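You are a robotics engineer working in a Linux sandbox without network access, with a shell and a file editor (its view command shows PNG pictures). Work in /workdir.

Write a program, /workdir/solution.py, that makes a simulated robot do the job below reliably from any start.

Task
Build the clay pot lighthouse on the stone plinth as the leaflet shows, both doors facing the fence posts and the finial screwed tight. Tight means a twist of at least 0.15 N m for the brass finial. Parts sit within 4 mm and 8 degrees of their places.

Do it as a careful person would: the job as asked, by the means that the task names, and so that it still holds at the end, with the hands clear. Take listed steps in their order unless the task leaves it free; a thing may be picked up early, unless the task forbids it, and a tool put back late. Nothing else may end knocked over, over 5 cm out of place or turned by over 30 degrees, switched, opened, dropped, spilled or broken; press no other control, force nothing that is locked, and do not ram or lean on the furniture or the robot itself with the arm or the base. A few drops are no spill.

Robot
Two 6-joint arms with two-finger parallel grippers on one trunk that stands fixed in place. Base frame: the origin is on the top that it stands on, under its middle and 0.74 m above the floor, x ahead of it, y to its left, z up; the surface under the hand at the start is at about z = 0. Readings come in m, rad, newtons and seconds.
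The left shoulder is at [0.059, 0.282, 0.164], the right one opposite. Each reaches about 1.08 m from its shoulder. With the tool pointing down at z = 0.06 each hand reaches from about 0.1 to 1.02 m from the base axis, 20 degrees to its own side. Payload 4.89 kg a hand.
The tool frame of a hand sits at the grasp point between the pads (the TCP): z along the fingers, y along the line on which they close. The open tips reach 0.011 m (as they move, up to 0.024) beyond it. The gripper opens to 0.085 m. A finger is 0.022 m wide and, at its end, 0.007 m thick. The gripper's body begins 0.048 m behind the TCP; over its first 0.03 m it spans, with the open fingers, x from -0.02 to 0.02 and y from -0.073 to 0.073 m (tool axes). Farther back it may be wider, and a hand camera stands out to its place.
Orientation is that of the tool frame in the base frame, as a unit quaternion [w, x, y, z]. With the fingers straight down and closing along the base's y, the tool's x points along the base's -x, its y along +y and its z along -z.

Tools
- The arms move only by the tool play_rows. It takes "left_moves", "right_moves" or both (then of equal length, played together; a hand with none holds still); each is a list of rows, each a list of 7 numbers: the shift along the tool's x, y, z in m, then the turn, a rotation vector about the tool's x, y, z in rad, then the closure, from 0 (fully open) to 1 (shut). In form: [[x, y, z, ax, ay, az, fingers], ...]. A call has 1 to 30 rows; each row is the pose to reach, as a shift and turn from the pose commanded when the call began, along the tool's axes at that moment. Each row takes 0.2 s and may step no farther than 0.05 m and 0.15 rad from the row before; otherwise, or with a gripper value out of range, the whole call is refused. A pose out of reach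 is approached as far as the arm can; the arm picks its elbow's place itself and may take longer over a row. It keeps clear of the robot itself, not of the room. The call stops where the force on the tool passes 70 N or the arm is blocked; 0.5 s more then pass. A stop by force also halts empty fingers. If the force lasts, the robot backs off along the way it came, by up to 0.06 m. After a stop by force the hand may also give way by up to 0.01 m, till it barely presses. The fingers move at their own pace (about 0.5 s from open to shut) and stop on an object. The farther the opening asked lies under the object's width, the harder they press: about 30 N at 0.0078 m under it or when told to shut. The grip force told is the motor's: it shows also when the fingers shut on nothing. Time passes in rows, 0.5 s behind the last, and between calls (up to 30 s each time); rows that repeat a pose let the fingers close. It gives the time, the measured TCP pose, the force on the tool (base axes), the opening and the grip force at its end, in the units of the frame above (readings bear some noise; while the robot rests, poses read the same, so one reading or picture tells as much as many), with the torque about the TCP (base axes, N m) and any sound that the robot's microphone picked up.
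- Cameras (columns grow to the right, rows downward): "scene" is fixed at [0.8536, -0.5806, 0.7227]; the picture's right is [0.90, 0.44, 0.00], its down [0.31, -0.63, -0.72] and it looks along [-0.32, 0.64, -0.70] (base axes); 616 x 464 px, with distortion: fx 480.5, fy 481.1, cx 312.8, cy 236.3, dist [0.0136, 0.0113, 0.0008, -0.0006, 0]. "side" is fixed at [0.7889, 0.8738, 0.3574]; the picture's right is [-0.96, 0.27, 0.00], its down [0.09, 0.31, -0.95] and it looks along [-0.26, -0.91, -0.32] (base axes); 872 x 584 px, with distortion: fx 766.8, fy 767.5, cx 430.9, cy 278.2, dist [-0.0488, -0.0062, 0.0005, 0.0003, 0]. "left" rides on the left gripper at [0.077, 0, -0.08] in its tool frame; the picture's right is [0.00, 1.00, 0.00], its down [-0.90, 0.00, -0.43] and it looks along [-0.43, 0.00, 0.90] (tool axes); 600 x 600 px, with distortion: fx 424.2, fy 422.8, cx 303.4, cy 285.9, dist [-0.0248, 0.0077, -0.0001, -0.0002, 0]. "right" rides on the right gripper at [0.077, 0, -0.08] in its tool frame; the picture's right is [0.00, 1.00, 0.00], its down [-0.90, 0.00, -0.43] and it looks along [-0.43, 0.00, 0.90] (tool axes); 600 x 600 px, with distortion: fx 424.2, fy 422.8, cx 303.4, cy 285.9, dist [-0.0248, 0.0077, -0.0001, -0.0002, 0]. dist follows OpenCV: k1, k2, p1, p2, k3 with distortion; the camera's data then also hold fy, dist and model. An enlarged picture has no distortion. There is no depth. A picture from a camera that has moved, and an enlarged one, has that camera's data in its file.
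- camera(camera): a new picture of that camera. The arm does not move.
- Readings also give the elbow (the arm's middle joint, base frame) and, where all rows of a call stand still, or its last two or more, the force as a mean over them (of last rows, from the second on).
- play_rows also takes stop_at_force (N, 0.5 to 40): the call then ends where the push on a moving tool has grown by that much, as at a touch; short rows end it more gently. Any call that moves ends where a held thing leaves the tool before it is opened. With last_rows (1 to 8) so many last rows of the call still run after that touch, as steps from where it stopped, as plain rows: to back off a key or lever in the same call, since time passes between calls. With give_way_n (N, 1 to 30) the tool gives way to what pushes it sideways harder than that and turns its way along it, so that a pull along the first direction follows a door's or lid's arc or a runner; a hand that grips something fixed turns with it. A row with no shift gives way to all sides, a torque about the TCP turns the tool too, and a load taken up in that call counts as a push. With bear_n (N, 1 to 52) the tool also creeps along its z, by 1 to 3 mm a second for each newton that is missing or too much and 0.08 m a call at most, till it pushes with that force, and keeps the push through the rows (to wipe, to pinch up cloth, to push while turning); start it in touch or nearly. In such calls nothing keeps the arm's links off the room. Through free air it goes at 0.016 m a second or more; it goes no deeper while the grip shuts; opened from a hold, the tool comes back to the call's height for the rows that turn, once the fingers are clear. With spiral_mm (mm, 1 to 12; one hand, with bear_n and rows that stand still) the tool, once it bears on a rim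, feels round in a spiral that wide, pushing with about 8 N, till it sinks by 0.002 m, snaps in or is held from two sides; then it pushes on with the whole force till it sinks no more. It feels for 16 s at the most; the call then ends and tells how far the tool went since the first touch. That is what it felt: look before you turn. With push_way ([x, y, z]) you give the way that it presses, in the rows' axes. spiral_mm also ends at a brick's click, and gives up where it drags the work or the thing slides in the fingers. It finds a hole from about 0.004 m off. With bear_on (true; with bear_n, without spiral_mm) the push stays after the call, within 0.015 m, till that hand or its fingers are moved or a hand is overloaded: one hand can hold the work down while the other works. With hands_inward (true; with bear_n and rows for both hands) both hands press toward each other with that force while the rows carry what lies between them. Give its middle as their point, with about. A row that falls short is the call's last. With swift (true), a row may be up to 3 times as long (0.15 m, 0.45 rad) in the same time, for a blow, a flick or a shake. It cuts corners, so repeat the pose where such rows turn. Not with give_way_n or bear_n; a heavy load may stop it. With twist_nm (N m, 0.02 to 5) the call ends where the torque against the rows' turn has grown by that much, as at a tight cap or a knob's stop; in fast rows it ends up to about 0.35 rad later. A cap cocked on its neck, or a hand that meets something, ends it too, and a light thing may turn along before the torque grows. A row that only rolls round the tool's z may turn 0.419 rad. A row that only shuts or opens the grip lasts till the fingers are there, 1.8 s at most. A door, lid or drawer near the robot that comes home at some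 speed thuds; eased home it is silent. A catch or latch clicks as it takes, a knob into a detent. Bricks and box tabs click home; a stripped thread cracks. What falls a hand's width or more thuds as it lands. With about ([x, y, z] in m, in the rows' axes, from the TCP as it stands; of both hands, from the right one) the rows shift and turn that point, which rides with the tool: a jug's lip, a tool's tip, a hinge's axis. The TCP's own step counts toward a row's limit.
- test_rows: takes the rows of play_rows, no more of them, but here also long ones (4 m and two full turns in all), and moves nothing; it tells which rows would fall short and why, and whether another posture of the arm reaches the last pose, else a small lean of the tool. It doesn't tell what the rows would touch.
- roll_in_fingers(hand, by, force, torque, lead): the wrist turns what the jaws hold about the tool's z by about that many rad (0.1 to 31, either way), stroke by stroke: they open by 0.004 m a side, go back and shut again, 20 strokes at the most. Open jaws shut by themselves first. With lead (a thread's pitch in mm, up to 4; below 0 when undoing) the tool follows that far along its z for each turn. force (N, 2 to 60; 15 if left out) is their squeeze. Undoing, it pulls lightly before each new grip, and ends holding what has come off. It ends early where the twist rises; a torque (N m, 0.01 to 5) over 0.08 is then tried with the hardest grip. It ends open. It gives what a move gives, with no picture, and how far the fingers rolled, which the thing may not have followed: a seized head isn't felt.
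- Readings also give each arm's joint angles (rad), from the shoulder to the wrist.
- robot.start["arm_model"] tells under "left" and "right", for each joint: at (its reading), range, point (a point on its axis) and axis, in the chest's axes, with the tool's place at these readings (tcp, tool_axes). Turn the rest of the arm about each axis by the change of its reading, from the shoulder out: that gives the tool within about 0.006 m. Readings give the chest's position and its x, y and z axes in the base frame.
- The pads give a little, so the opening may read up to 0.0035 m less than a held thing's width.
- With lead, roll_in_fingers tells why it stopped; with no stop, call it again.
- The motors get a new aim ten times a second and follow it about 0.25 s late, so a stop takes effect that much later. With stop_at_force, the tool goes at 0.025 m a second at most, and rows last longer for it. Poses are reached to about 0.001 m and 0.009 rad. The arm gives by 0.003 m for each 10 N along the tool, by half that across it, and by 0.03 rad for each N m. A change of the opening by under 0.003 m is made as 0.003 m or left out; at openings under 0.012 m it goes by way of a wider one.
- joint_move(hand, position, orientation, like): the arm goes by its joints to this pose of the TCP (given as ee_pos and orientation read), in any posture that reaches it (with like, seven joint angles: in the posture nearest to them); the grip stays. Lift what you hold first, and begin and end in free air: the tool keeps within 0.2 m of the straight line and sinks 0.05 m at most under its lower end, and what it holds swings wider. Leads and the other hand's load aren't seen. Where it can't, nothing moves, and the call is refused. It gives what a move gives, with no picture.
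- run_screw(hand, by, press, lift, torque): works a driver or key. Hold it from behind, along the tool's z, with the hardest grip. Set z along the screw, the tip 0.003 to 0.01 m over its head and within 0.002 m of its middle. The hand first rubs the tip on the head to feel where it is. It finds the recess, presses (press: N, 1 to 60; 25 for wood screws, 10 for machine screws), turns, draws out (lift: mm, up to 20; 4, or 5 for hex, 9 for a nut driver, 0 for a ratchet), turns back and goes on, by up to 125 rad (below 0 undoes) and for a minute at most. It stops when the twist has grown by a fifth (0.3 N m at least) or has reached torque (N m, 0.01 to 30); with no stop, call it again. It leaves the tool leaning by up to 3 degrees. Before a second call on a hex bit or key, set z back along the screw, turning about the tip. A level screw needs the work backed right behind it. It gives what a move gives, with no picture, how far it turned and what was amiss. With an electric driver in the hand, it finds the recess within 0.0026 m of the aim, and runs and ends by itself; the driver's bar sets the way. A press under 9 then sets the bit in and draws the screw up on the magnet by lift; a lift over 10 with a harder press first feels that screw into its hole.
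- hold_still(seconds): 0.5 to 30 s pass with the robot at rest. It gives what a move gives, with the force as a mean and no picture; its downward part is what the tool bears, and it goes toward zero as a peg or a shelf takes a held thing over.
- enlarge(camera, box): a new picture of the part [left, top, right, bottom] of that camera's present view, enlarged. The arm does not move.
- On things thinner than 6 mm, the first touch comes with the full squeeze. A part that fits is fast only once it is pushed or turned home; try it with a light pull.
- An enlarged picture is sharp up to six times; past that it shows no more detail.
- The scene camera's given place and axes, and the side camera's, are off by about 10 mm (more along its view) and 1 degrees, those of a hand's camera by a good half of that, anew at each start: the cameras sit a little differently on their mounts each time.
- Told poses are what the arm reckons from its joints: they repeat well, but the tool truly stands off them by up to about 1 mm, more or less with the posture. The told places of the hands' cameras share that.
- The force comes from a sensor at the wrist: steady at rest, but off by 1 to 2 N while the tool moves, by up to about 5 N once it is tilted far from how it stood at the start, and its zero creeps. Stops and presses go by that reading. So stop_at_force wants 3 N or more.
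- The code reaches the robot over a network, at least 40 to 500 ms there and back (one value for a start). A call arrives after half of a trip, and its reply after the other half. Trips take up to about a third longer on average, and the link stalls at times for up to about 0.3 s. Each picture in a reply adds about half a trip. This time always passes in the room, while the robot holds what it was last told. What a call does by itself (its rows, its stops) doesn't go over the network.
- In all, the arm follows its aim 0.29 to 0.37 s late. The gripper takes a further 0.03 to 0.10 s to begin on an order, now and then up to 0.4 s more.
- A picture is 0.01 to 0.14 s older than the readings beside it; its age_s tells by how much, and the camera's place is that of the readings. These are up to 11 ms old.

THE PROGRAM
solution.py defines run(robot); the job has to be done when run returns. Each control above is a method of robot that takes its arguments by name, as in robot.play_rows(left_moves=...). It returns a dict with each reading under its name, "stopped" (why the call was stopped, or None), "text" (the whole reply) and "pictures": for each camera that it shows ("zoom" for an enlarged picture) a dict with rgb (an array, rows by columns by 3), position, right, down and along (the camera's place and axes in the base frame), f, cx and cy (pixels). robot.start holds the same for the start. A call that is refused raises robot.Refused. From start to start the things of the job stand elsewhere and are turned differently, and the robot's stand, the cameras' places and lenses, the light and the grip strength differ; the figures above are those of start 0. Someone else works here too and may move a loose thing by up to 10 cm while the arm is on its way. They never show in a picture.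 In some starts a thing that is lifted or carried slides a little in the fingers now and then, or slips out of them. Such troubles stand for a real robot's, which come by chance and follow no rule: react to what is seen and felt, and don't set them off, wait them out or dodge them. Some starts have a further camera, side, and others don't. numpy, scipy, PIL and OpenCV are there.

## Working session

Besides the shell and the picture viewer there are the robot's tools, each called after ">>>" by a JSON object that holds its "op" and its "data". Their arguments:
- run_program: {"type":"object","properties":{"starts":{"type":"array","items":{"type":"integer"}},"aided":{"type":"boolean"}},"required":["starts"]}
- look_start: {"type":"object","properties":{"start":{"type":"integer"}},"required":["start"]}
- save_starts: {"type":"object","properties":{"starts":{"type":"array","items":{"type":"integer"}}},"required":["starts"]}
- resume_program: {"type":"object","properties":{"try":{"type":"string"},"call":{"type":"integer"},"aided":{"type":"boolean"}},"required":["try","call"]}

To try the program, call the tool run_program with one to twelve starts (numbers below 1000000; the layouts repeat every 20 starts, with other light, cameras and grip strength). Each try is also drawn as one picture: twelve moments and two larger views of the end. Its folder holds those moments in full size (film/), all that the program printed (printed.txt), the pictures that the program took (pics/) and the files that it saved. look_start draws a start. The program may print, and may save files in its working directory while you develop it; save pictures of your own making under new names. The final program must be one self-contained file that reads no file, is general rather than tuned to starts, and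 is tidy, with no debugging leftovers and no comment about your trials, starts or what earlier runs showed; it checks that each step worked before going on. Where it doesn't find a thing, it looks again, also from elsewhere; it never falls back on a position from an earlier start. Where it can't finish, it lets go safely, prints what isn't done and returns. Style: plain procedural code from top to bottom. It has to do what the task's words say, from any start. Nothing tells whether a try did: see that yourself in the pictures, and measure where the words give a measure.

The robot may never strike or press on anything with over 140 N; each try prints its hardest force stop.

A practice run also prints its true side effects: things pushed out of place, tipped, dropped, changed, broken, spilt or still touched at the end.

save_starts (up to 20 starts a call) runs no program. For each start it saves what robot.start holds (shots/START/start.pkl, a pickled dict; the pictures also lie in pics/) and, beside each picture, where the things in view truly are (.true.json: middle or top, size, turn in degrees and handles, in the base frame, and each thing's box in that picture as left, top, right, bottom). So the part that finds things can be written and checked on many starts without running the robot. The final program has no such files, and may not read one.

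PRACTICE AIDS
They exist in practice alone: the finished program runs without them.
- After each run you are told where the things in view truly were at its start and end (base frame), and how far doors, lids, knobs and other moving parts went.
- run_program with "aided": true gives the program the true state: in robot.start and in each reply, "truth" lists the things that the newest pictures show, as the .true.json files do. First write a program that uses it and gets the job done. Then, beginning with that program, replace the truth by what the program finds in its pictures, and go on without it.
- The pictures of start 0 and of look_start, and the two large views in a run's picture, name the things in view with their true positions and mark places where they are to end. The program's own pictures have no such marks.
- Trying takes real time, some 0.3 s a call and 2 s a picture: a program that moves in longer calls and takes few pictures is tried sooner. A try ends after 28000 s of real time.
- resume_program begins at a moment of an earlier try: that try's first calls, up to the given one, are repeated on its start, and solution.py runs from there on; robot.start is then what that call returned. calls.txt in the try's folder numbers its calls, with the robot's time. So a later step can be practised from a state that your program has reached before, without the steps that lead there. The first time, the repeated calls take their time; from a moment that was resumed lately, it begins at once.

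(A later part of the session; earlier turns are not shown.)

View /workdir/pics/t.png

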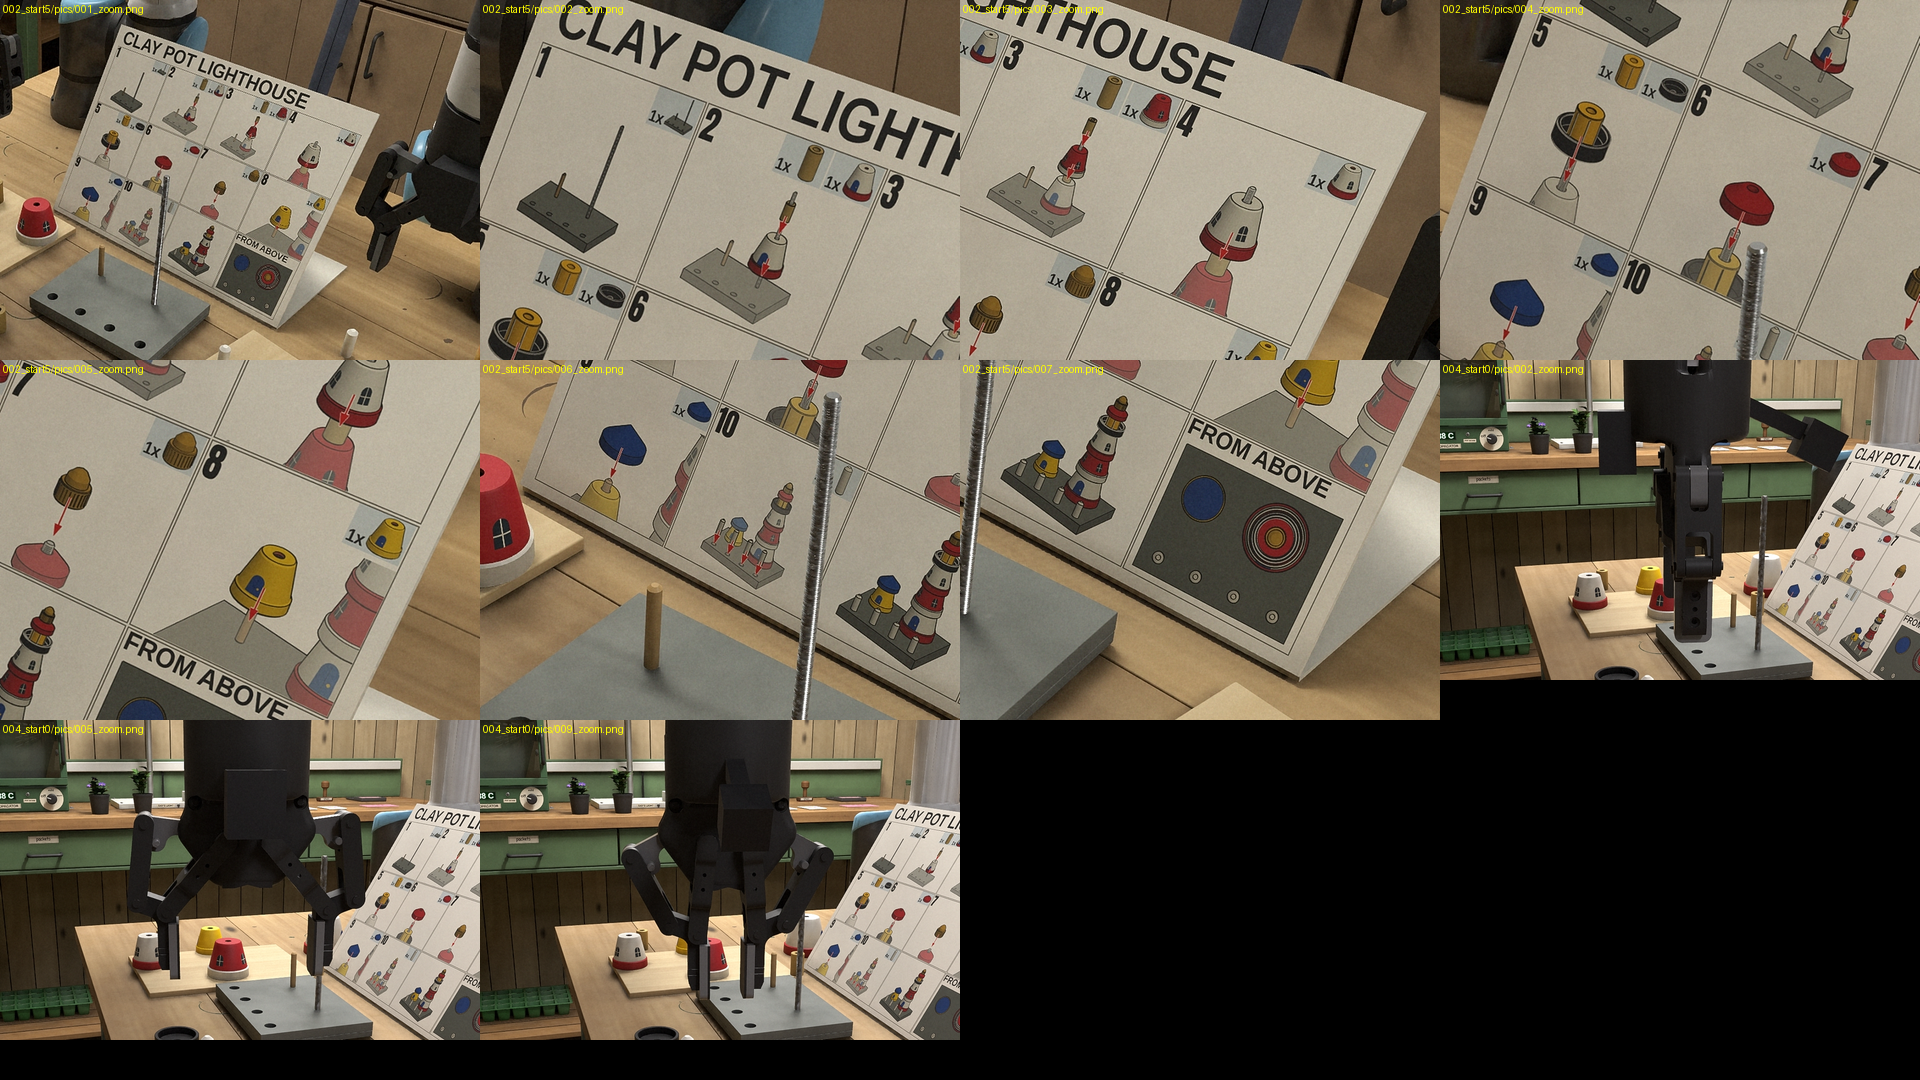

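```bash
cd /workdir; ls; ls dev runs; wc -l dev/v.py; sed -n 1,330p dev/v.py
```

```text
dev
mont.py
pics
runs
shots
solution.py
start0
tru.py
dev:
base.py
c1.py
cal.pkl
cal2.pkl
chroma.py
fitprof.py
show.py
state1.pkl
state12.pkl
state13.pkl
state14.pkl
state15.pkl
state17.pkl
state19.pkl
state6.pkl
state7.pkl
state8.pkl
state9.pkl
t_cal.py
t_det.py
v.py
vis0.py

runs:
002_start5
003_start4
004_start0
005_start0
005_start10
005_start16
005_start4
006_start2
006_start7
006_start9
007_start2
008_start1
008_start10
008_start12
008_start13
008_start14
008_start15
008_start17
008_start19
008_start6
008_start7
008_start8
008_start9
563 dev/v.py
"""Builds the clay pot lighthouse on its plinth, in the order of the leaflet."""
import cv2
import numpy as np
from scipy.optimize import least_squares
from scipy.spatial import cKDTree
from scipy.spatial.transform import Rotation

# ---------------------------------------------------------------- the kit

RED, YELLOW, BLUE, WHITE, BLACK, CANE, STONE, HOLE, STEEL, PLAIN = range(10)
UP = np.array([0.0, 0.0, 1.0])


def lathe(paint, *corners):
    """A turned part from its corners (radius mm, height mm, paint of the face that follows)."""
    corners = np.array(corners, float)
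    profile = corners[:, :2] / 1000
    return dict(paint=paint, profile=profile, faces=corners[:-1, 2].astype(int),
                radius=profile[:, 0].max(), height=profile[:, 1].max())


def pot(body, rim, r_rim, h_rim, r_low, r_top, height):
    return lathe(body, (5.1, height - 4, PLAIN), (r_top - 3, height - 4, PLAIN), (r_rim - 4, 0, rim),
                 (r_rim, 0, rim), (r_rim - 0.5, h_rim, rim), (r_low, h_rim + 1.5, body),
                 (r_top, height, body), (5.1, height, HOLE), (5.1, height - 4, HOLE))


def tube(paint, radius, height):
    return lathe(paint, (4.9, 0, paint), (radius, 0, paint), (radius, height - 0.3, paint),
                 (4.9, height, HOLE), (4.9, 0, HOLE))


KINDS = {
    "white pot": pot(WHITE, RED, 38, 12.3, 36.1, 22.65, 65.6),
    "red pot": pot(RED, WHITE, 33, 10.5, 31.05, 19.45, 54.5),
    "small pot": pot(WHITE, RED, 29, 9.8, 26.9, 17.0, 50.7),
    "cottage pot": pot(YELLOW, YELLOW, 26, 9, 23.9, 15.1, 41),
    "spacer": tube(CANE, 10.5, 36),
    "bead": tube(YELLOW, 13.9, 26),
    "saucer": lathe(BLACK, (4.9, 0, BLACK), (27.2, 0, BLACK), (27.2, 13.7, BLACK), (23.4, 13.7, BLACK),
                    (23.4, 4.7, BLACK), (4.9, 4.7, PLAIN), (4.9, 0, PLAIN)),
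    "lantern roof": lathe(RED, (6, 0, RED), (21, 0, RED), (21, 8, RED), (4.7, 16, HOLE), (4.7, 2, HOLE)),
    "cottage roof": lathe(BLUE, (0, 0, BLUE), (23.8, 0, BLUE), (23.8, 7.9, BLUE), (0, 24.2, BLUE)),
    "finial": lathe(YELLOW, (0, 0, YELLOW), (12, 0, YELLOW), (12, 12.7, YELLOW), (8.5, 13, YELLOW),
                    (8.5, 18, YELLOW), (4, 22.5, YELLOW), (0, 24, YELLOW)),
    "post": lathe(WHITE, (0, 0, WHITE), (6.8, 0, WHITE), (7, 40, WHITE), (3, 44, WHITE), (0, 44, WHITE)),
    "rod": lathe(STEEL, (4, 22, STEEL), (4, 223, STEEL), (3.2, 224, STEEL), (0, 224, STEEL)),
    "dowel": lathe(CANE, (4, 22, CANE), (4, 73, CANE), (2, 75, CANE), (0, 75, CANE)),
}
ORDER = ["white pot", "spacer", "red pot", "spacer", "small pot", "saucer", "bead", "lantern roof", "finial",
         "cottage pot", "cottage roof", "post", "post", "post", "post"]

# The plinth's own x runs from the rod toward the fence.
DECK = 0.022
ROD, DOWEL = np.array([-0.025, 0.04, 0.0]), np.array([-0.028, -0.055, 0.0])
PLINTH_HALF = np.array([0.075, 0.1])
HOLES = np.array([[0.054, across, DECK] for across in (-0.075, -0.025, 0.025, 0.075)])
HOLE_RADIUS = 0.0073

BOARD_HALF, BOARD_TOP = np.array([0.135, 0.1]), 0.009
LEAFLET_HALF, LEAFLET_LENGTH, LEAFLET_LEAN = 0.211, 0.31, np.radians(30)

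CAMERA_PLACE = np.array([0.077, 0, -0.08])
CAMERA_AXES = np.array([[0, -0.9028, -0.43], [1, 0, 0], [0, -0.43, 0.9028]])
OPEN = 0.085

STATE = dict(mount={}, wood={}, plinth={})

# ---------------------------------------------------------------- geometry


def unit(v):
    return v / np.maximum(np.linalg.norm(v, axis=-1, keepdims=True), 1e-12)


def turn(rotvec):
    return Rotation.from_rotvec(rotvec).as_matrix()


def turn_z(angle):
    return turn([0, 0, angle])


def rotvec(R):
    return Rotation.from_matrix(R).as_rotvec()


def ramp(x, middle, half):
    """0 to 1 as x goes from middle - half to middle + half."""
    return np.clip(0.5 + (x - middle) / (2 * half), 0, 1)


def grid(x0, x1, y0, y1, step, z):
    x, y = np.meshgrid(np.arange(x0, x1, step), np.arange(y0, y1, step))
    return np.dstack([x, y, np.full_like(x, z)])


def centre(part):
    return part["p"] + part["R"][:, 2] * KINDS[part["kind"]]["height"] / 2


def cast(profile, origin, rays):
    """Distance to the first face of a turned part along each ray, and that face (-1 for none)."""
    r0, z0 = profile[:-1].T
    dr, dz = np.diff(profile, axis=0).T
    dz = np.where(abs(dz) < 1e-5, 1e-5, dz)
    e, g = r0 + dr / dz * (origin[2] - z0), dr / dz * rays[:, 2:]
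    a = (rays[:, :2] ** 2).sum(1)[:, None] - g * g
    b = (rays[:, :2] @ origin[:2])[:, None] - e * g
    c = origin[:2] @ origin[:2] - e * e
    with np.errstate(all="ignore"):
        t = (-b + np.array([-1, 1])[:, None, None] * np.sqrt(b * b - a * c)) / a
        along = (origin[2] + t * rays[:, 2:] - z0) / dz
        t = np.where((along >= 0) & (along <= 1) & (t > 0), t, np.inf).min(0)
    return t.min(1), np.where(np.isfinite(t.min(1)), t.argmin(1), -1)


def tip_reach(width):
    """How far the finger tips stand beyond the TCP at this opening."""
    return np.sqrt(0.0575 ** 2 - (width / 2 - 0.0055) ** 2) - 0.033


def chain(start, end, count):
    return np.linspace(np.array(start, float), np.array(end, float), count)


def finger_balls(width):
    """Balls (x, y, z, radius; tool frame) that fill the fingers and their linkages."""
    y, tip = width / 2, tip_reach(width)
    knuckle, swing = tip - 0.0445, 0.68 - 9.4 * width
    crank = (0.0306 + 0.0317 * np.cos(swing), -0.0835 + 0.0317 * np.sin(swing))
    balls = [chain((x, y + 0.004, tip - 0.004, 0.0046), (x, y + 0.004, tip - 0.034, 0.0046), 6)
             for x in (-0.007, 0, 0.007)]
    for x in (-0.006, 0.006):
        balls.append(chain((x, y + 0.009, knuckle + 0.02, 0.006), (x, y + 0.02, knuckle - 0.004, 0.011), 4))
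        balls.append(chain((x, y + 0.024, knuckle - 0.012, 0.01), (x, *crank, 0.011), 4))
    for x in (-0.012, 0, 0.012):
        balls.append(chain((x, y + 0.008, knuckle, 0.008), (x, 0.013, -0.0775, 0.008), 6))
    balls = np.vstack(balls)
    return np.vstack([balls, balls * [1, -1, 1, 1]])


# ---------------------------------------------------------------- pictures


def make_view(picture, hand, tcp, width):
    rgb, f = picture["rgb"], picture["f"]
    if "dist" in picture:
        lens = np.array([[f, 0, picture["cx"]], [0, picture["fy"], picture["cy"]], [0, 0, 1]])
        ideal = np.array([[f, 0, picture["cx"]], [0, f, picture["cy"]], [0, 0, 1]])
        rgb = cv2.undistort(rgb, lens, np.array(picture["dist"], float), None, ideal)
    axes = Rotation.from_matrix(np.c_[picture["right"], picture["down"], picture["along"]]).as_matrix()
    tool = Rotation.from_matrix(axes @ CAMERA_AXES.T).as_matrix()
    view = dict(hand=hand, img=cv2.GaussianBlur(rgb.astype(np.float32), (0, 0), 0.7), f=f,
                c=np.array([picture["cx"], picture["cy"]]), p=tcp + tool @ CAMERA_PLACE, R=axes,
                tool=(tcp, tool), width=width)
    mask_fingers(view)
    return view


def mask_fingers(view):
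    free = np.zeros(view["img"].shape[:2], np.uint8)
    free[6:-6, 6:-6] = 1
    balls = finger_balls(view["width"])
    middles = view["tool"][0] + balls[:, :3] @ view["tool"][1].T
    p, R = eye(view)
    for uv, depth, radius in zip(project(view, middles), (middles - p) @ R[:, 2], balls[:, 3]):
        cv2.circle(free, tuple(int(c) for c in uv), int(1.15 * view["f"] * radius / depth), 0, -1)
    view["free"] = free


def eye(view):
    """The camera's place and axes, corrected for how it sits on its mount."""
    mount = STATE["mount"][view["hand"]]
    return view["p"] + view["R"] @ mount[3:], view["R"] @ turn(mount[:3])


def project(view, points):
    p, R = eye(view)
    local = (points - p) @ R
    return view["c"] + view["f"] * local[..., :2] / np.maximum(local[..., 2:], 1e-3)


def lookup(image, uv, how=cv2.INTER_LINEAR):
    uv = np.asarray(uv, np.float32)
    return cv2.remap(image, uv, None, how) if uv.ndim == 3 else cv2.remap(image, uv[None], None, how)[0]


def in_view(view, uv):
    return lookup(view["free"], uv, cv2.INTER_NEAREST) > 0


def hues(colours):
    """Redness, yellowness and lightness, all logarithmic."""
    logs = np.log(np.maximum(colours, 0) + 6)
    return np.stack([logs[..., 0] - logs[..., 1], logs[..., 1] - logs[..., 2],
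                     np.maximum(logs[..., 0], logs[..., 2])], -1)


def wood_colour(views):
    bench = grid(0.36, 0.68, -0.4, 0.5, 0.005, 0)
    seen = [lookup(v["img"], project(v, bench))[in_view(v, project(v, bench))] for v in views]
    return np.median(hues(np.vstack(seen)), axis=0)


def paints(view, colours):
    """How much each colour looks like each paint, judged against the bench's wood."""
    a, b, light = np.moveaxis(hues(colours) - STATE["wood"][view["hand"]].astype(np.float32), -1, 0)
    red, blue = ramp(a, 0.45, 0.3), ramp(-a - b, 0.85, 0.25)
    grey = ramp(-a - b, 0.2, 0.17) * (1 - blue)
    return np.stack([red, ramp(b, 0.5, 0.3) * (1 - red), blue, grey * ramp(light, -0.65, 0.25),
                     ramp(-a - b, -0.05, 0.3) * (1 - blue) * ramp(light, -0.5, -0.7),
                     ramp(b, 0.12, 0.12) * ramp(b, 0.8, -0.15) * (1 - red),
                     grey * ramp(light, -1.0, 0.4), 2 * ramp(light, -0.8, -1.1), 0 * a + 1, 0 * a], -1)


def find_edges(view, points, tangents, sides, reach):
    """Looks across each modelled edge for a step between the paints on its two sides.

    Gives the step's offset in pixels, how clear it is (-1 where hidden), and the offset's
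    derivative by the point's place."""
    p, R = eye(view)
    uv = project(view, points)
    along = unit(project(view, points + 1e-4 * tangents) - uv)
    across = along[:, ::-1] * [-1, 1]
    steps = np.arange(-int(2 * reach) - 4, int(2 * reach) + 5) / 2
    line = uv[:, None] + steps[:, None] * across[:, None]
    colours = sum(lookup(view["img"], line + k * along[:, None], cv2.INTER_CUBIC) for k in (-1, 0, 1)) / 3
    slope = np.linalg.norm(colours[:, 2:] - colours[:, :-2], axis=2)
    before, here, after = slope[:, 2:-4], slope[:, 3:-3], slope[:, 4:-2]
    rows, steps = np.arange(len(uv)), steps[4:-4]
    likeness = paints(view, colours)
    first, second = likeness[rows, :, sides[:, 0]], likeness[rows, :, sides[:, 1]]
    change = first[:, :-8] - first[:, 8:] + second[:, 8:] - second[:, :-8]
    agree = np.where(sides[:, :1] == sides[:, 1:], 0.6 * np.minimum(first[:, :-8], first[:, 8:]),
                     np.clip(change / 0.3, 0, 1))
    merit = agree * np.sqrt(here) * ((here >= before) & (here > after)) * np.exp(-(steps / reach) ** 2)
    k = merit.argmax(1)
    a, b, c = before[rows, k], here[rows, k], after[rows, k]
    offset = steps[k] + np.clip(0.25 * (a - c) / np.minimum(a - 2 * b + c, -1e-6), -0.5, 0.5)
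    clear = np.where(in_view(view, uv), agree[rows, k] * ramp(b, 3, 2) * (merit[rows, k] > 0), -1)
    local = (points - p) @ R
    pull = view["f"] / local[:, 2:] * np.c_[across, -(across * local[:, :2]).sum(1) / local[:, 2]]
    return offset, clear, pull @ R.T


def edge_weights(offset, clear, reach):
    return 2 * np.sqrt(np.maximum(clear, 0) / (1 + (offset / (0.3 * reach)) ** 2))


# ---------------------------------------------------------------- the parts


def outline(view, part):
    """The edges that a camera sees of a turned part: points, tangents, paints on either side."""
    kind = KINDS[part["kind"]]
    profile = kind["profile"]
    origin = (eye(view)[0] - part["p"]) @ part["R"]
    pixel = np.linalg.norm(origin) / view["f"]
    points, tangents = [], []
    for r, z in np.unique(profile[profile[:, 0] > 0], axis=0):
        angle = np.linspace(0, 2 * np.pi, int(12 + 1200 * r), endpoint=False)
        points.append(np.c_[r * np.cos(angle), r * np.sin(angle), z + 0 * angle])
        tangents.append(np.c_[-np.sin(angle), np.cos(angle), 0 * angle])
    for (r0, z0), (r1, z1) in zip(profile, profile[1:]):
        if z1 - z0 > 0.003:
            cosine = (r0 + (r1 - r0) / (z1 - z0) * (origin[2] - z0)) / max(np.hypot(*origin[:2]), 1e-6)
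            for sign in (-1, 1) if abs(cosine) < 0.98 else ():
                angle = np.arctan2(origin[1], origin[0]) + sign * np.arccos(cosine)
                ends = np.array([[r * np.cos(angle), r * np.sin(angle), z] for r, z in ((r0, z0), (r1, z1))])
                line = np.linspace(*ends, int(4 + 300 * (z1 - z0)))[1:-1]
                points.append(line)
                tangents.append(np.tile(unit(ends[1] - ends[0]), (len(line), 1)))
    points, tangents = np.vstack(points), np.vstack(tangents)
    rays = unit(points - origin)
    seen = cast(profile, origin, rays)[0] > np.linalg.norm(points - origin, axis=1) - 0.001
    points, tangents, rays = points[seen], tangents[seen], rays[seen]
    aside = pixel * unit(np.cross(rays, tangents))
    faces = np.stack([cast(profile, origin, unit(points + s * aside - origin))[1] for s in (-2, -0.1, 0.1, 2)], 1)
    colours = np.where(faces < 0, PLAIN, kind["faces"][faces])
    normals = unit(np.diff(profile, axis=0))
    crease = (normals[faces[:, 1]] * normals[faces[:, 2]]).sum(1) < 0.85
    keep = np.where(colours[:, 1] == colours[:, 2],
                    crease & (colours == colours[:, :1]).all(1) & (colours[:, 0] < HOLE),
                    (colours[:, 0] == colours[:, 1]) & (colours[:, 2] == colours[:, 3]))
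    sides = colours[:, 1:3]
    sides[(sides == STEEL).any(1)] = STEEL
    return part["p"] + points[keep] @ part["R"].T, tangents[keep] @ part["R"].T, sides[keep]


def fit_part(views, guess, stiffness, reaches):
    """Moves a part till its outline lies on the edges in the views.

    stiffness (6 x 6) ties its turn and its centre to the guess. "score" tells the share of
    the outline that was found, leaving out the worst views."""
    part = dict(guess, score=0.0)
    half = KINDS[part["kind"]]["height"] / 2
    for reach in reaches:
        middle = centre(part)
        drift = np.r_[rotvec(part["R"] @ guess["R"].T), middle - centre(guess)]
        rows, wanted, shares = [stiffness], [-stiffness @ drift], []
        for view in views:
            if np.any(abs(project(view, middle) - view["c"]) > 1.2 * view["c"]):
                continue
            points, tangents, sides = outline(view, part)
            pixels = float(np.clip(reach * view["f"] / np.linalg.norm(middle - view["p"]), 2, 30))
            offset, clear, pull = find_edges(view, points, tangents, sides, pixels)
            weight = edge_weights(offset, clear, pixels)
            rows.append(np.c_[np.cross(points - middle, pull), pull] * weight[:, None])
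            wanted.append(offset * weight)
            border = sides[:, 0] != sides[:, 1]
            if (clear[border] >= 0).mean() > 0.5:
                shares.append((clear * (abs(offset) < 0.6 * pixels))[border & (clear >= 0)].mean())
        if not shares:
            return dict(part, score=0.0, views=0)
        best = sorted(shares)[(len(shares) - 1) // 3:]
        step = np.linalg.lstsq(np.vstack(rows), np.concatenate(wanted), rcond=None)[0]
        R = turn(step[:3]) @ part["R"]
        part.update(R=R, p=middle + step[3:] - R[:, 2] * half, score=float(np.mean(best)), views=len(shares))
    return part


def ties(tilt, level, height):
    return np.diag(1 / np.array([tilt, tilt, tilt, level, level, height]))


def paint_map(views, points):
    """The paints seen at these points, as the mean over the views, and the number of views."""
    total, count = 0, 0
    for view in views:
```

```bash
cd /workdir; sed -n 330,800p dev/v.py
```

```text
    for view in views:
        uv = project(view, points)
        seen = in_view(view, uv)[..., None].astype(np.float32)
        total, count = total + paints(view, lookup(view["img"], uv)) * seen, count + seen
    return total / np.maximum(count, 1), count[..., 0]


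def spots(layers, kind, most):
    """Places where a patch of the part's paint and size shows."""
    found = []
    for points, likeness in layers:
        if points[0, 0, 2] < kind["height"] + 0.006:
            size = 0.55 * kind["radius"] / (points[0, 1, 0] - points[0, 0, 0])
            paint = likeness[..., kind["paint"]] - (likeness[..., YELLOW] if kind["paint"] == CANE else 0)
            blob = cv2.GaussianBlur(paint, (0, 0), size) - cv2.GaussianBlur(paint, (0, 0), 2 * size)
            peak = (blob == cv2.dilate(blob, np.ones((7, 7)))) & (blob > 0.08)
            found += zip(blob[peak], points[peak])
    chosen = []
    for strength, point in sorted(found, key=lambda pair: -pair[0]):
        if len(chosen) < most and all(np.hypot(*(point - other)[:2]) > kind["radius"] + 0.005 for other in chosen):
            chosen.append(point)
    return chosen


def posed(kind, middle, R):
    return dict(kind=kind, R=R, p=np.asarray(middle) - R[:, 2] * KINDS[kind]["height"] / 2)


def rest_poses(kind):
    """Axes and centre height of a part that lies on its side or stands on its head."""
    shape = KINDS[kind]
    if shape["height"] < 1.2 * shape["radius"]:
        return [(turn([np.pi, 0, 0]), shape["height"] / 2)] if kind == "saucer" else [
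            (turn_z(a) @ turn([0, np.pi - 0.5, 0]), 0.55 * shape["height"]) for a in np.arange(4) * np.pi / 2]
    slope = 0.27 if "pot" in kind else 0.0
    return [(turn_z(a) @ turn([0, np.pi / 2 + slope, 0]), shape["radius"] - slope * shape["height"] / 2)
            for a in np.arange(12) * np.pi / 6]


def best_fit(views, kind, point, fallen):
    """The best pose of such a part about this point, standing or else fallen over."""
    wide, narrow = (0.012, 0.008, 0.005), (0.004, 0.003, 0.002, 0.002)
    poses = rest_poses(kind) if fallen else [(np.eye(3), KINDS[kind]["height"] / 2)]
    tries = [fit_part(views, posed(kind, [*point[:2], height + 0.004], R), ties(0.1, 0.01, 0.003), wide)
             for R, height in poses]
    tries = sorted(tries, key=lambda part: -part["score"])[:3]
    return max((fit_part(views, part, ties(0.1, 0.01, 0.003), narrow) for part in tries),
               key=lambda part: part["score"])


def apart(one, other):
    room = KINDS[one["kind"]]["radius"] + KINDS[other["kind"]]["radius"]
    return np.linalg.norm(centre(one) - centre(other)) > 0.85 * room


def find_parts(views, wanted, known, area):
    """Finds parts of the wanted kinds (a list) within an area, apart from the known ones."""
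    layers = [(points, paint_map(views, points)[0]) for points in
              (grid(*area, 0.002, z) for z in (0.008, 0.02, 0.035))]
    kinds = sorted(set(wanted), key=lambda kind: -KINDS[kind]["radius"])
    places = {kind: [point for point in spots(layers, KINDS[kind], 40) if not on_furniture(point)]
              for kind in kinds}
    found, doubtful = [], []

    def missing(kind):
        return wanted.count(kind) - sum(part["kind"] == kind for part in found)

    def accept(part, least):
        if part["score"] > least and missing(part["kind"]) and all(apart(part, other) for other in known + found):
            found.append(part)

    for fallen in (False, True):
        for kind in kinds:
            tries = missing(kind) + 3
            for point in places[kind]:
                if tries and missing(kind) and all(
                        np.hypot(*(point - centre(part))[:2]) > KINDS[part["kind"]]["radius"] + 0.004
                        for part in known + found):
                    tries -= 1
                    doubtful.append(best_fit(views, kind, point, fallen))
                    if doubtful[-1]["views"] > 1 or len(views) == 1:
                        accept(doubtful[-1], 0.75)
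    for part in sorted(doubtful, key=lambda part: -part["score"]):
        accept(part, 0.55)
    return found


# ---------------------------------------------------------------- the plinth and the bench


def match_rectangle(points, level, half, band, yaws, dots=None):
    """Where a rectangle best stands out from its surroundings in a top view: score, middle, yaw."""
    step, size = points[0, 1, 0] - points[0, 0, 0], np.hypot(*half) + band
    size = np.ceil(size / step) * step
    patch = grid(-size, size + step / 2, -size, size + step / 2, step, DECK)
    best = (-np.inf,)
    for yaw in yaws:
        local = patch @ turn_z(yaw)
        out = (abs(local[..., :2]) - half).max(-1)
        inner, outer = (out < 0) & (out > -band), (out > 0) & (out < band)
        score = cv2.filter2D(level, -1, inner / inner.sum() - outer / outer.sum(), borderType=0)
        if dots is not None:
            holes = np.linalg.norm(local[:, :, None] - HOLES, axis=-1).min(-1) < 0.004
            score += cv2.filter2D(dots, -1, holes / holes.sum(), borderType=0)
        k = np.unravel_index(score.argmax(), score.shape)
        best = max(best, (float(score[k]), tuple(points[k]), yaw))
    return best[0], np.array(best[1]), best[2]


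def spot_plinth(view):
    """The grey slab with its row of four holes, roughly, in one view."""
    points = grid(0.15, 0.85, -0.4, 0.5, 0.003, DECK)
    uv = project(view, points)
    colours, seen = lookup(view["img"], uv), in_view(view, uv)
    light = hues(colours)[..., 2]
    dark = np.clip(cv2.medianBlur((light * 40).astype(np.uint8), 13) / 40 - light, 0, 0.6)
    dark = cv2.dilate(cv2.GaussianBlur(dark * seen, (0, 0), 1.2), np.ones((3, 3)))
    grey = (paints(view, colours)[..., STONE] - 0.5) * seen
    return match_rectangle(points, grey.astype(float), PLINTH_HALF, 0.02, np.radians(np.arange(0, 360, 4)), dark)


def plinth_outline(view, plinth):
    corners = np.c_[np.array([[1, 1], [-1, 1], [-1, -1], [1, -1], [1, 1]]) * PLINTH_HALF, np.full(5, DECK)]
    angle = np.arange(16) * np.pi / 8
    ring = np.c_[np.cos(angle), np.sin(angle), 0 * angle]
    points = [np.linspace(a, b, 32)[1:-1] for a, b in zip(corners, corners[1:])]
    tangents = [np.tile(unit(b - a), (30, 1)) for a, b in zip(corners, corners[1:])]
    points = np.vstack(points + [hole + HOLE_RADIUS * ring for hole in HOLES])
    tangents = np.vstack(tangents + [np.cross(ring, UP)] * 4)
    sides = np.array([[STONE, PLAIN]] * 120 + [[STONE, HOLE]] * 64)
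    pieces = [(plinth["p"] + points @ plinth["R"].T, tangents @ plinth["R"].T, sides)]
    pieces += [outline(view, peg) for peg in pegs(plinth)]
    return [np.vstack(piece) for piece in zip(*pieces)]


def pegs(plinth):
    return [dict(kind=kind, p=plinth["p"] + plinth["R"] @ place, R=plinth["R"])
            for kind, place in (("rod", ROD), ("dowel", DOWEL))]


def fit_plinth(views, plinth, reaches, with_mount=False):
    """Moves the plinth, and if asked the camera on its mount, till the edges agree in all views."""
    hand = views[0]["hand"]
    give = np.array([0.012] * 3 + [0.008] * 3) if with_mount else np.full(6, 1e-7)
    for reach in reaches:
        rows = [np.diag(np.r_[1 / give, 20, 20, 1]), ]
        wanted, shares = [np.r_[-with_mount * STATE["mount"][hand] / give, 0, 0, 0]], []
        for view in views:
            p, R = eye(view)
            points, tangents, sides = plinth_outline(view, plinth)
            offset, clear, pull = find_edges(view, points, tangents, sides, reach)
            weight = edge_weights(offset, clear, reach)
            rows.append(np.c_[-np.cross(points - p, pull) @ R, -pull @ R, pull[:, :2],
                              np.cross(points - plinth["p"], pull)[:, 2]] * weight[:, None])
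            wanted.append(offset * weight)
            shares.append((clear * (abs(offset) < 0.6 * reach))[(clear >= 0) & (sides[:, 0] == STONE)])
        step = np.linalg.lstsq(np.vstack(rows), np.concatenate(wanted), rcond=None)[0]
        STATE["mount"][hand] = STATE["mount"][hand] + step[:6]
        shares = np.concatenate(shares)
        plinth = dict(p=plinth["p"] + [*step[6:8], 0], R=turn_z(step[8]) @ plinth["R"],
                      score=float(shares.sum() / max(len(shares), 40)))
    return plinth


def calibrate(views):
    """Learns how a hand's camera sits on its mount from its views of the plinth; gives the plinth."""
    hand = views[0]["hand"]
    sightings = [(view, *spot_plinth(view)) for view in views]
    sightings = [(view, score, project(view, middle), middle, yaw) for view, score, middle, yaw in sightings
                 if score > 0.85]
    if len(sightings) < 3:
        return None

    def misses(x):
        STATE["mount"][hand] = x[:6]
        pixels = [project(view, np.r_[x[6:], DECK]) - uv for view, _, uv, _, _ in sightings]
        return np.r_[np.concatenate(pixels) / 3, x[:3] / 0.012, x[3:6] / 0.008]

    middle, yaw = max(sightings, key=lambda sighting: sighting[1])[3:]
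    x = least_squares(misses, np.r_[np.zeros(6), middle[:2]], loss="soft_l1", x_scale=0.01).x
    STATE["mount"][hand] = x[:6]
    plinth = dict(p=np.r_[x[6:], 0], R=turn_z(yaw))
    for reaches in ((14, 10, 7), (5, 4, 3, 2, 2)):
        for view in views:
            mask_fingers(view)
        plinth = fit_plinth(views, plinth, reaches, with_mount=True)
    return plinth if plinth["score"] > 0.5 else None


def map_bench(views, plinth):
    """Finds the leaflet's stand, the boards, the rag and the bare wood."""
    points = grid(0.1, 0.85, -0.6, 0.75, 0.003, 0.006)
    likeness, count = paint_map(views, points)
    shades = []
    for view in views:
        uv = project(view, points)
        shade = hues(lookup(view["img"], uv)) - STATE["wood"][view["hand"]]
        shades.append(np.where(in_view(view, uv)[..., None], shade, np.nan))
    shade = np.nan_to_num(np.ma.median(np.ma.masked_invalid(shades), axis=0).filled(-2.0))
    wood = (abs(shade[..., 0]) < 0.13) & (abs(shade[..., 1]) < 0.13) & (shade[..., 2] > -0.55)
    light = np.where(wood, np.clip(shade[..., 2], -0.25, 0.5), -0.05)
    boards = []
    for _ in range(2):
        score, middle, yaw = match_rectangle(points, light, BOARD_HALF, 0.008, np.radians(np.arange(-12, 13)))
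        boards.append(dict(p=middle, R=turn_z(yaw), half=BOARD_HALF, top=BOARD_TOP, score=score))
        light[(abs((points - middle) @ turn_z(yaw))[..., :2] < BOARD_HALF + 0.012).all(-1)] = 0
    rag = cv2.morphologyEx((likeness[..., [RED, YELLOW, CANE]].sum(-1) > 0.6).astype(np.uint8), cv2.MORPH_OPEN,
                           cv2.getStructuringElement(cv2.MORPH_ELLIPSE, (27, 27)))
    rag = points[::2, ::2][cv2.dilate(rag, np.ones((5, 5)))[::2, ::2] > 0]
    STATE.update(boards=boards, rag=rag, bench=points, bare=wood, leaflet=find_leaflet(views, plinth))


def find_leaflet(views, plinth):
    """The middle of the stand's lower front edge: pale paper behind it, wood before and beside it."""
    def sheet(across, up):
        return np.array([[-u * np.sin(LEAFLET_LEAN), a, u * np.cos(LEAFLET_LEAN)] for a in across for u in up])

    span, rise = np.linspace(-0.2, 0.2, 15), np.linspace(0.012, 0.1, 8)
    inside = np.vstack([sheet(span, (0.009, 0.014)), sheet((-0.207, -0.203, 0.203, 0.207), rise)])
    outside = np.vstack([sheet(span, (0.003, -0.002)), sheet((-0.222, -0.217, 0.217, 0.222), rise)])
    best = dict(score=-np.inf)
    places = grid(0.2, 0.45, plinth["p"][1] - 0.12, plinth["p"][1] + 0.12, 0.005, 0).reshape(-1, 1, 3)
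    for yaw in np.radians(np.arange(-16, 17, 2)):
        score = sum(sign * paint_map(views, places + probe @ turn_z(yaw).T)[0][..., STONE].mean(1)
                    for sign, probe in ((1, inside), (-1, outside)))
        if score.max() > best["score"]:
            best = dict(score=score.max(), p=places[score.argmax(), 0], R=turn_z(yaw))
    return best


def on_furniture(point):
    local = (point - STATE["leaflet"]["p"]) @ STATE["leaflet"]["R"]
    return (local[0] < 0 and abs(local[1]) < LEAFLET_HALF) or (
        len(STATE["rag"]) > 0 and np.hypot(*(STATE["rag"] - point)[:, :2].T).min() < 0.005)
```

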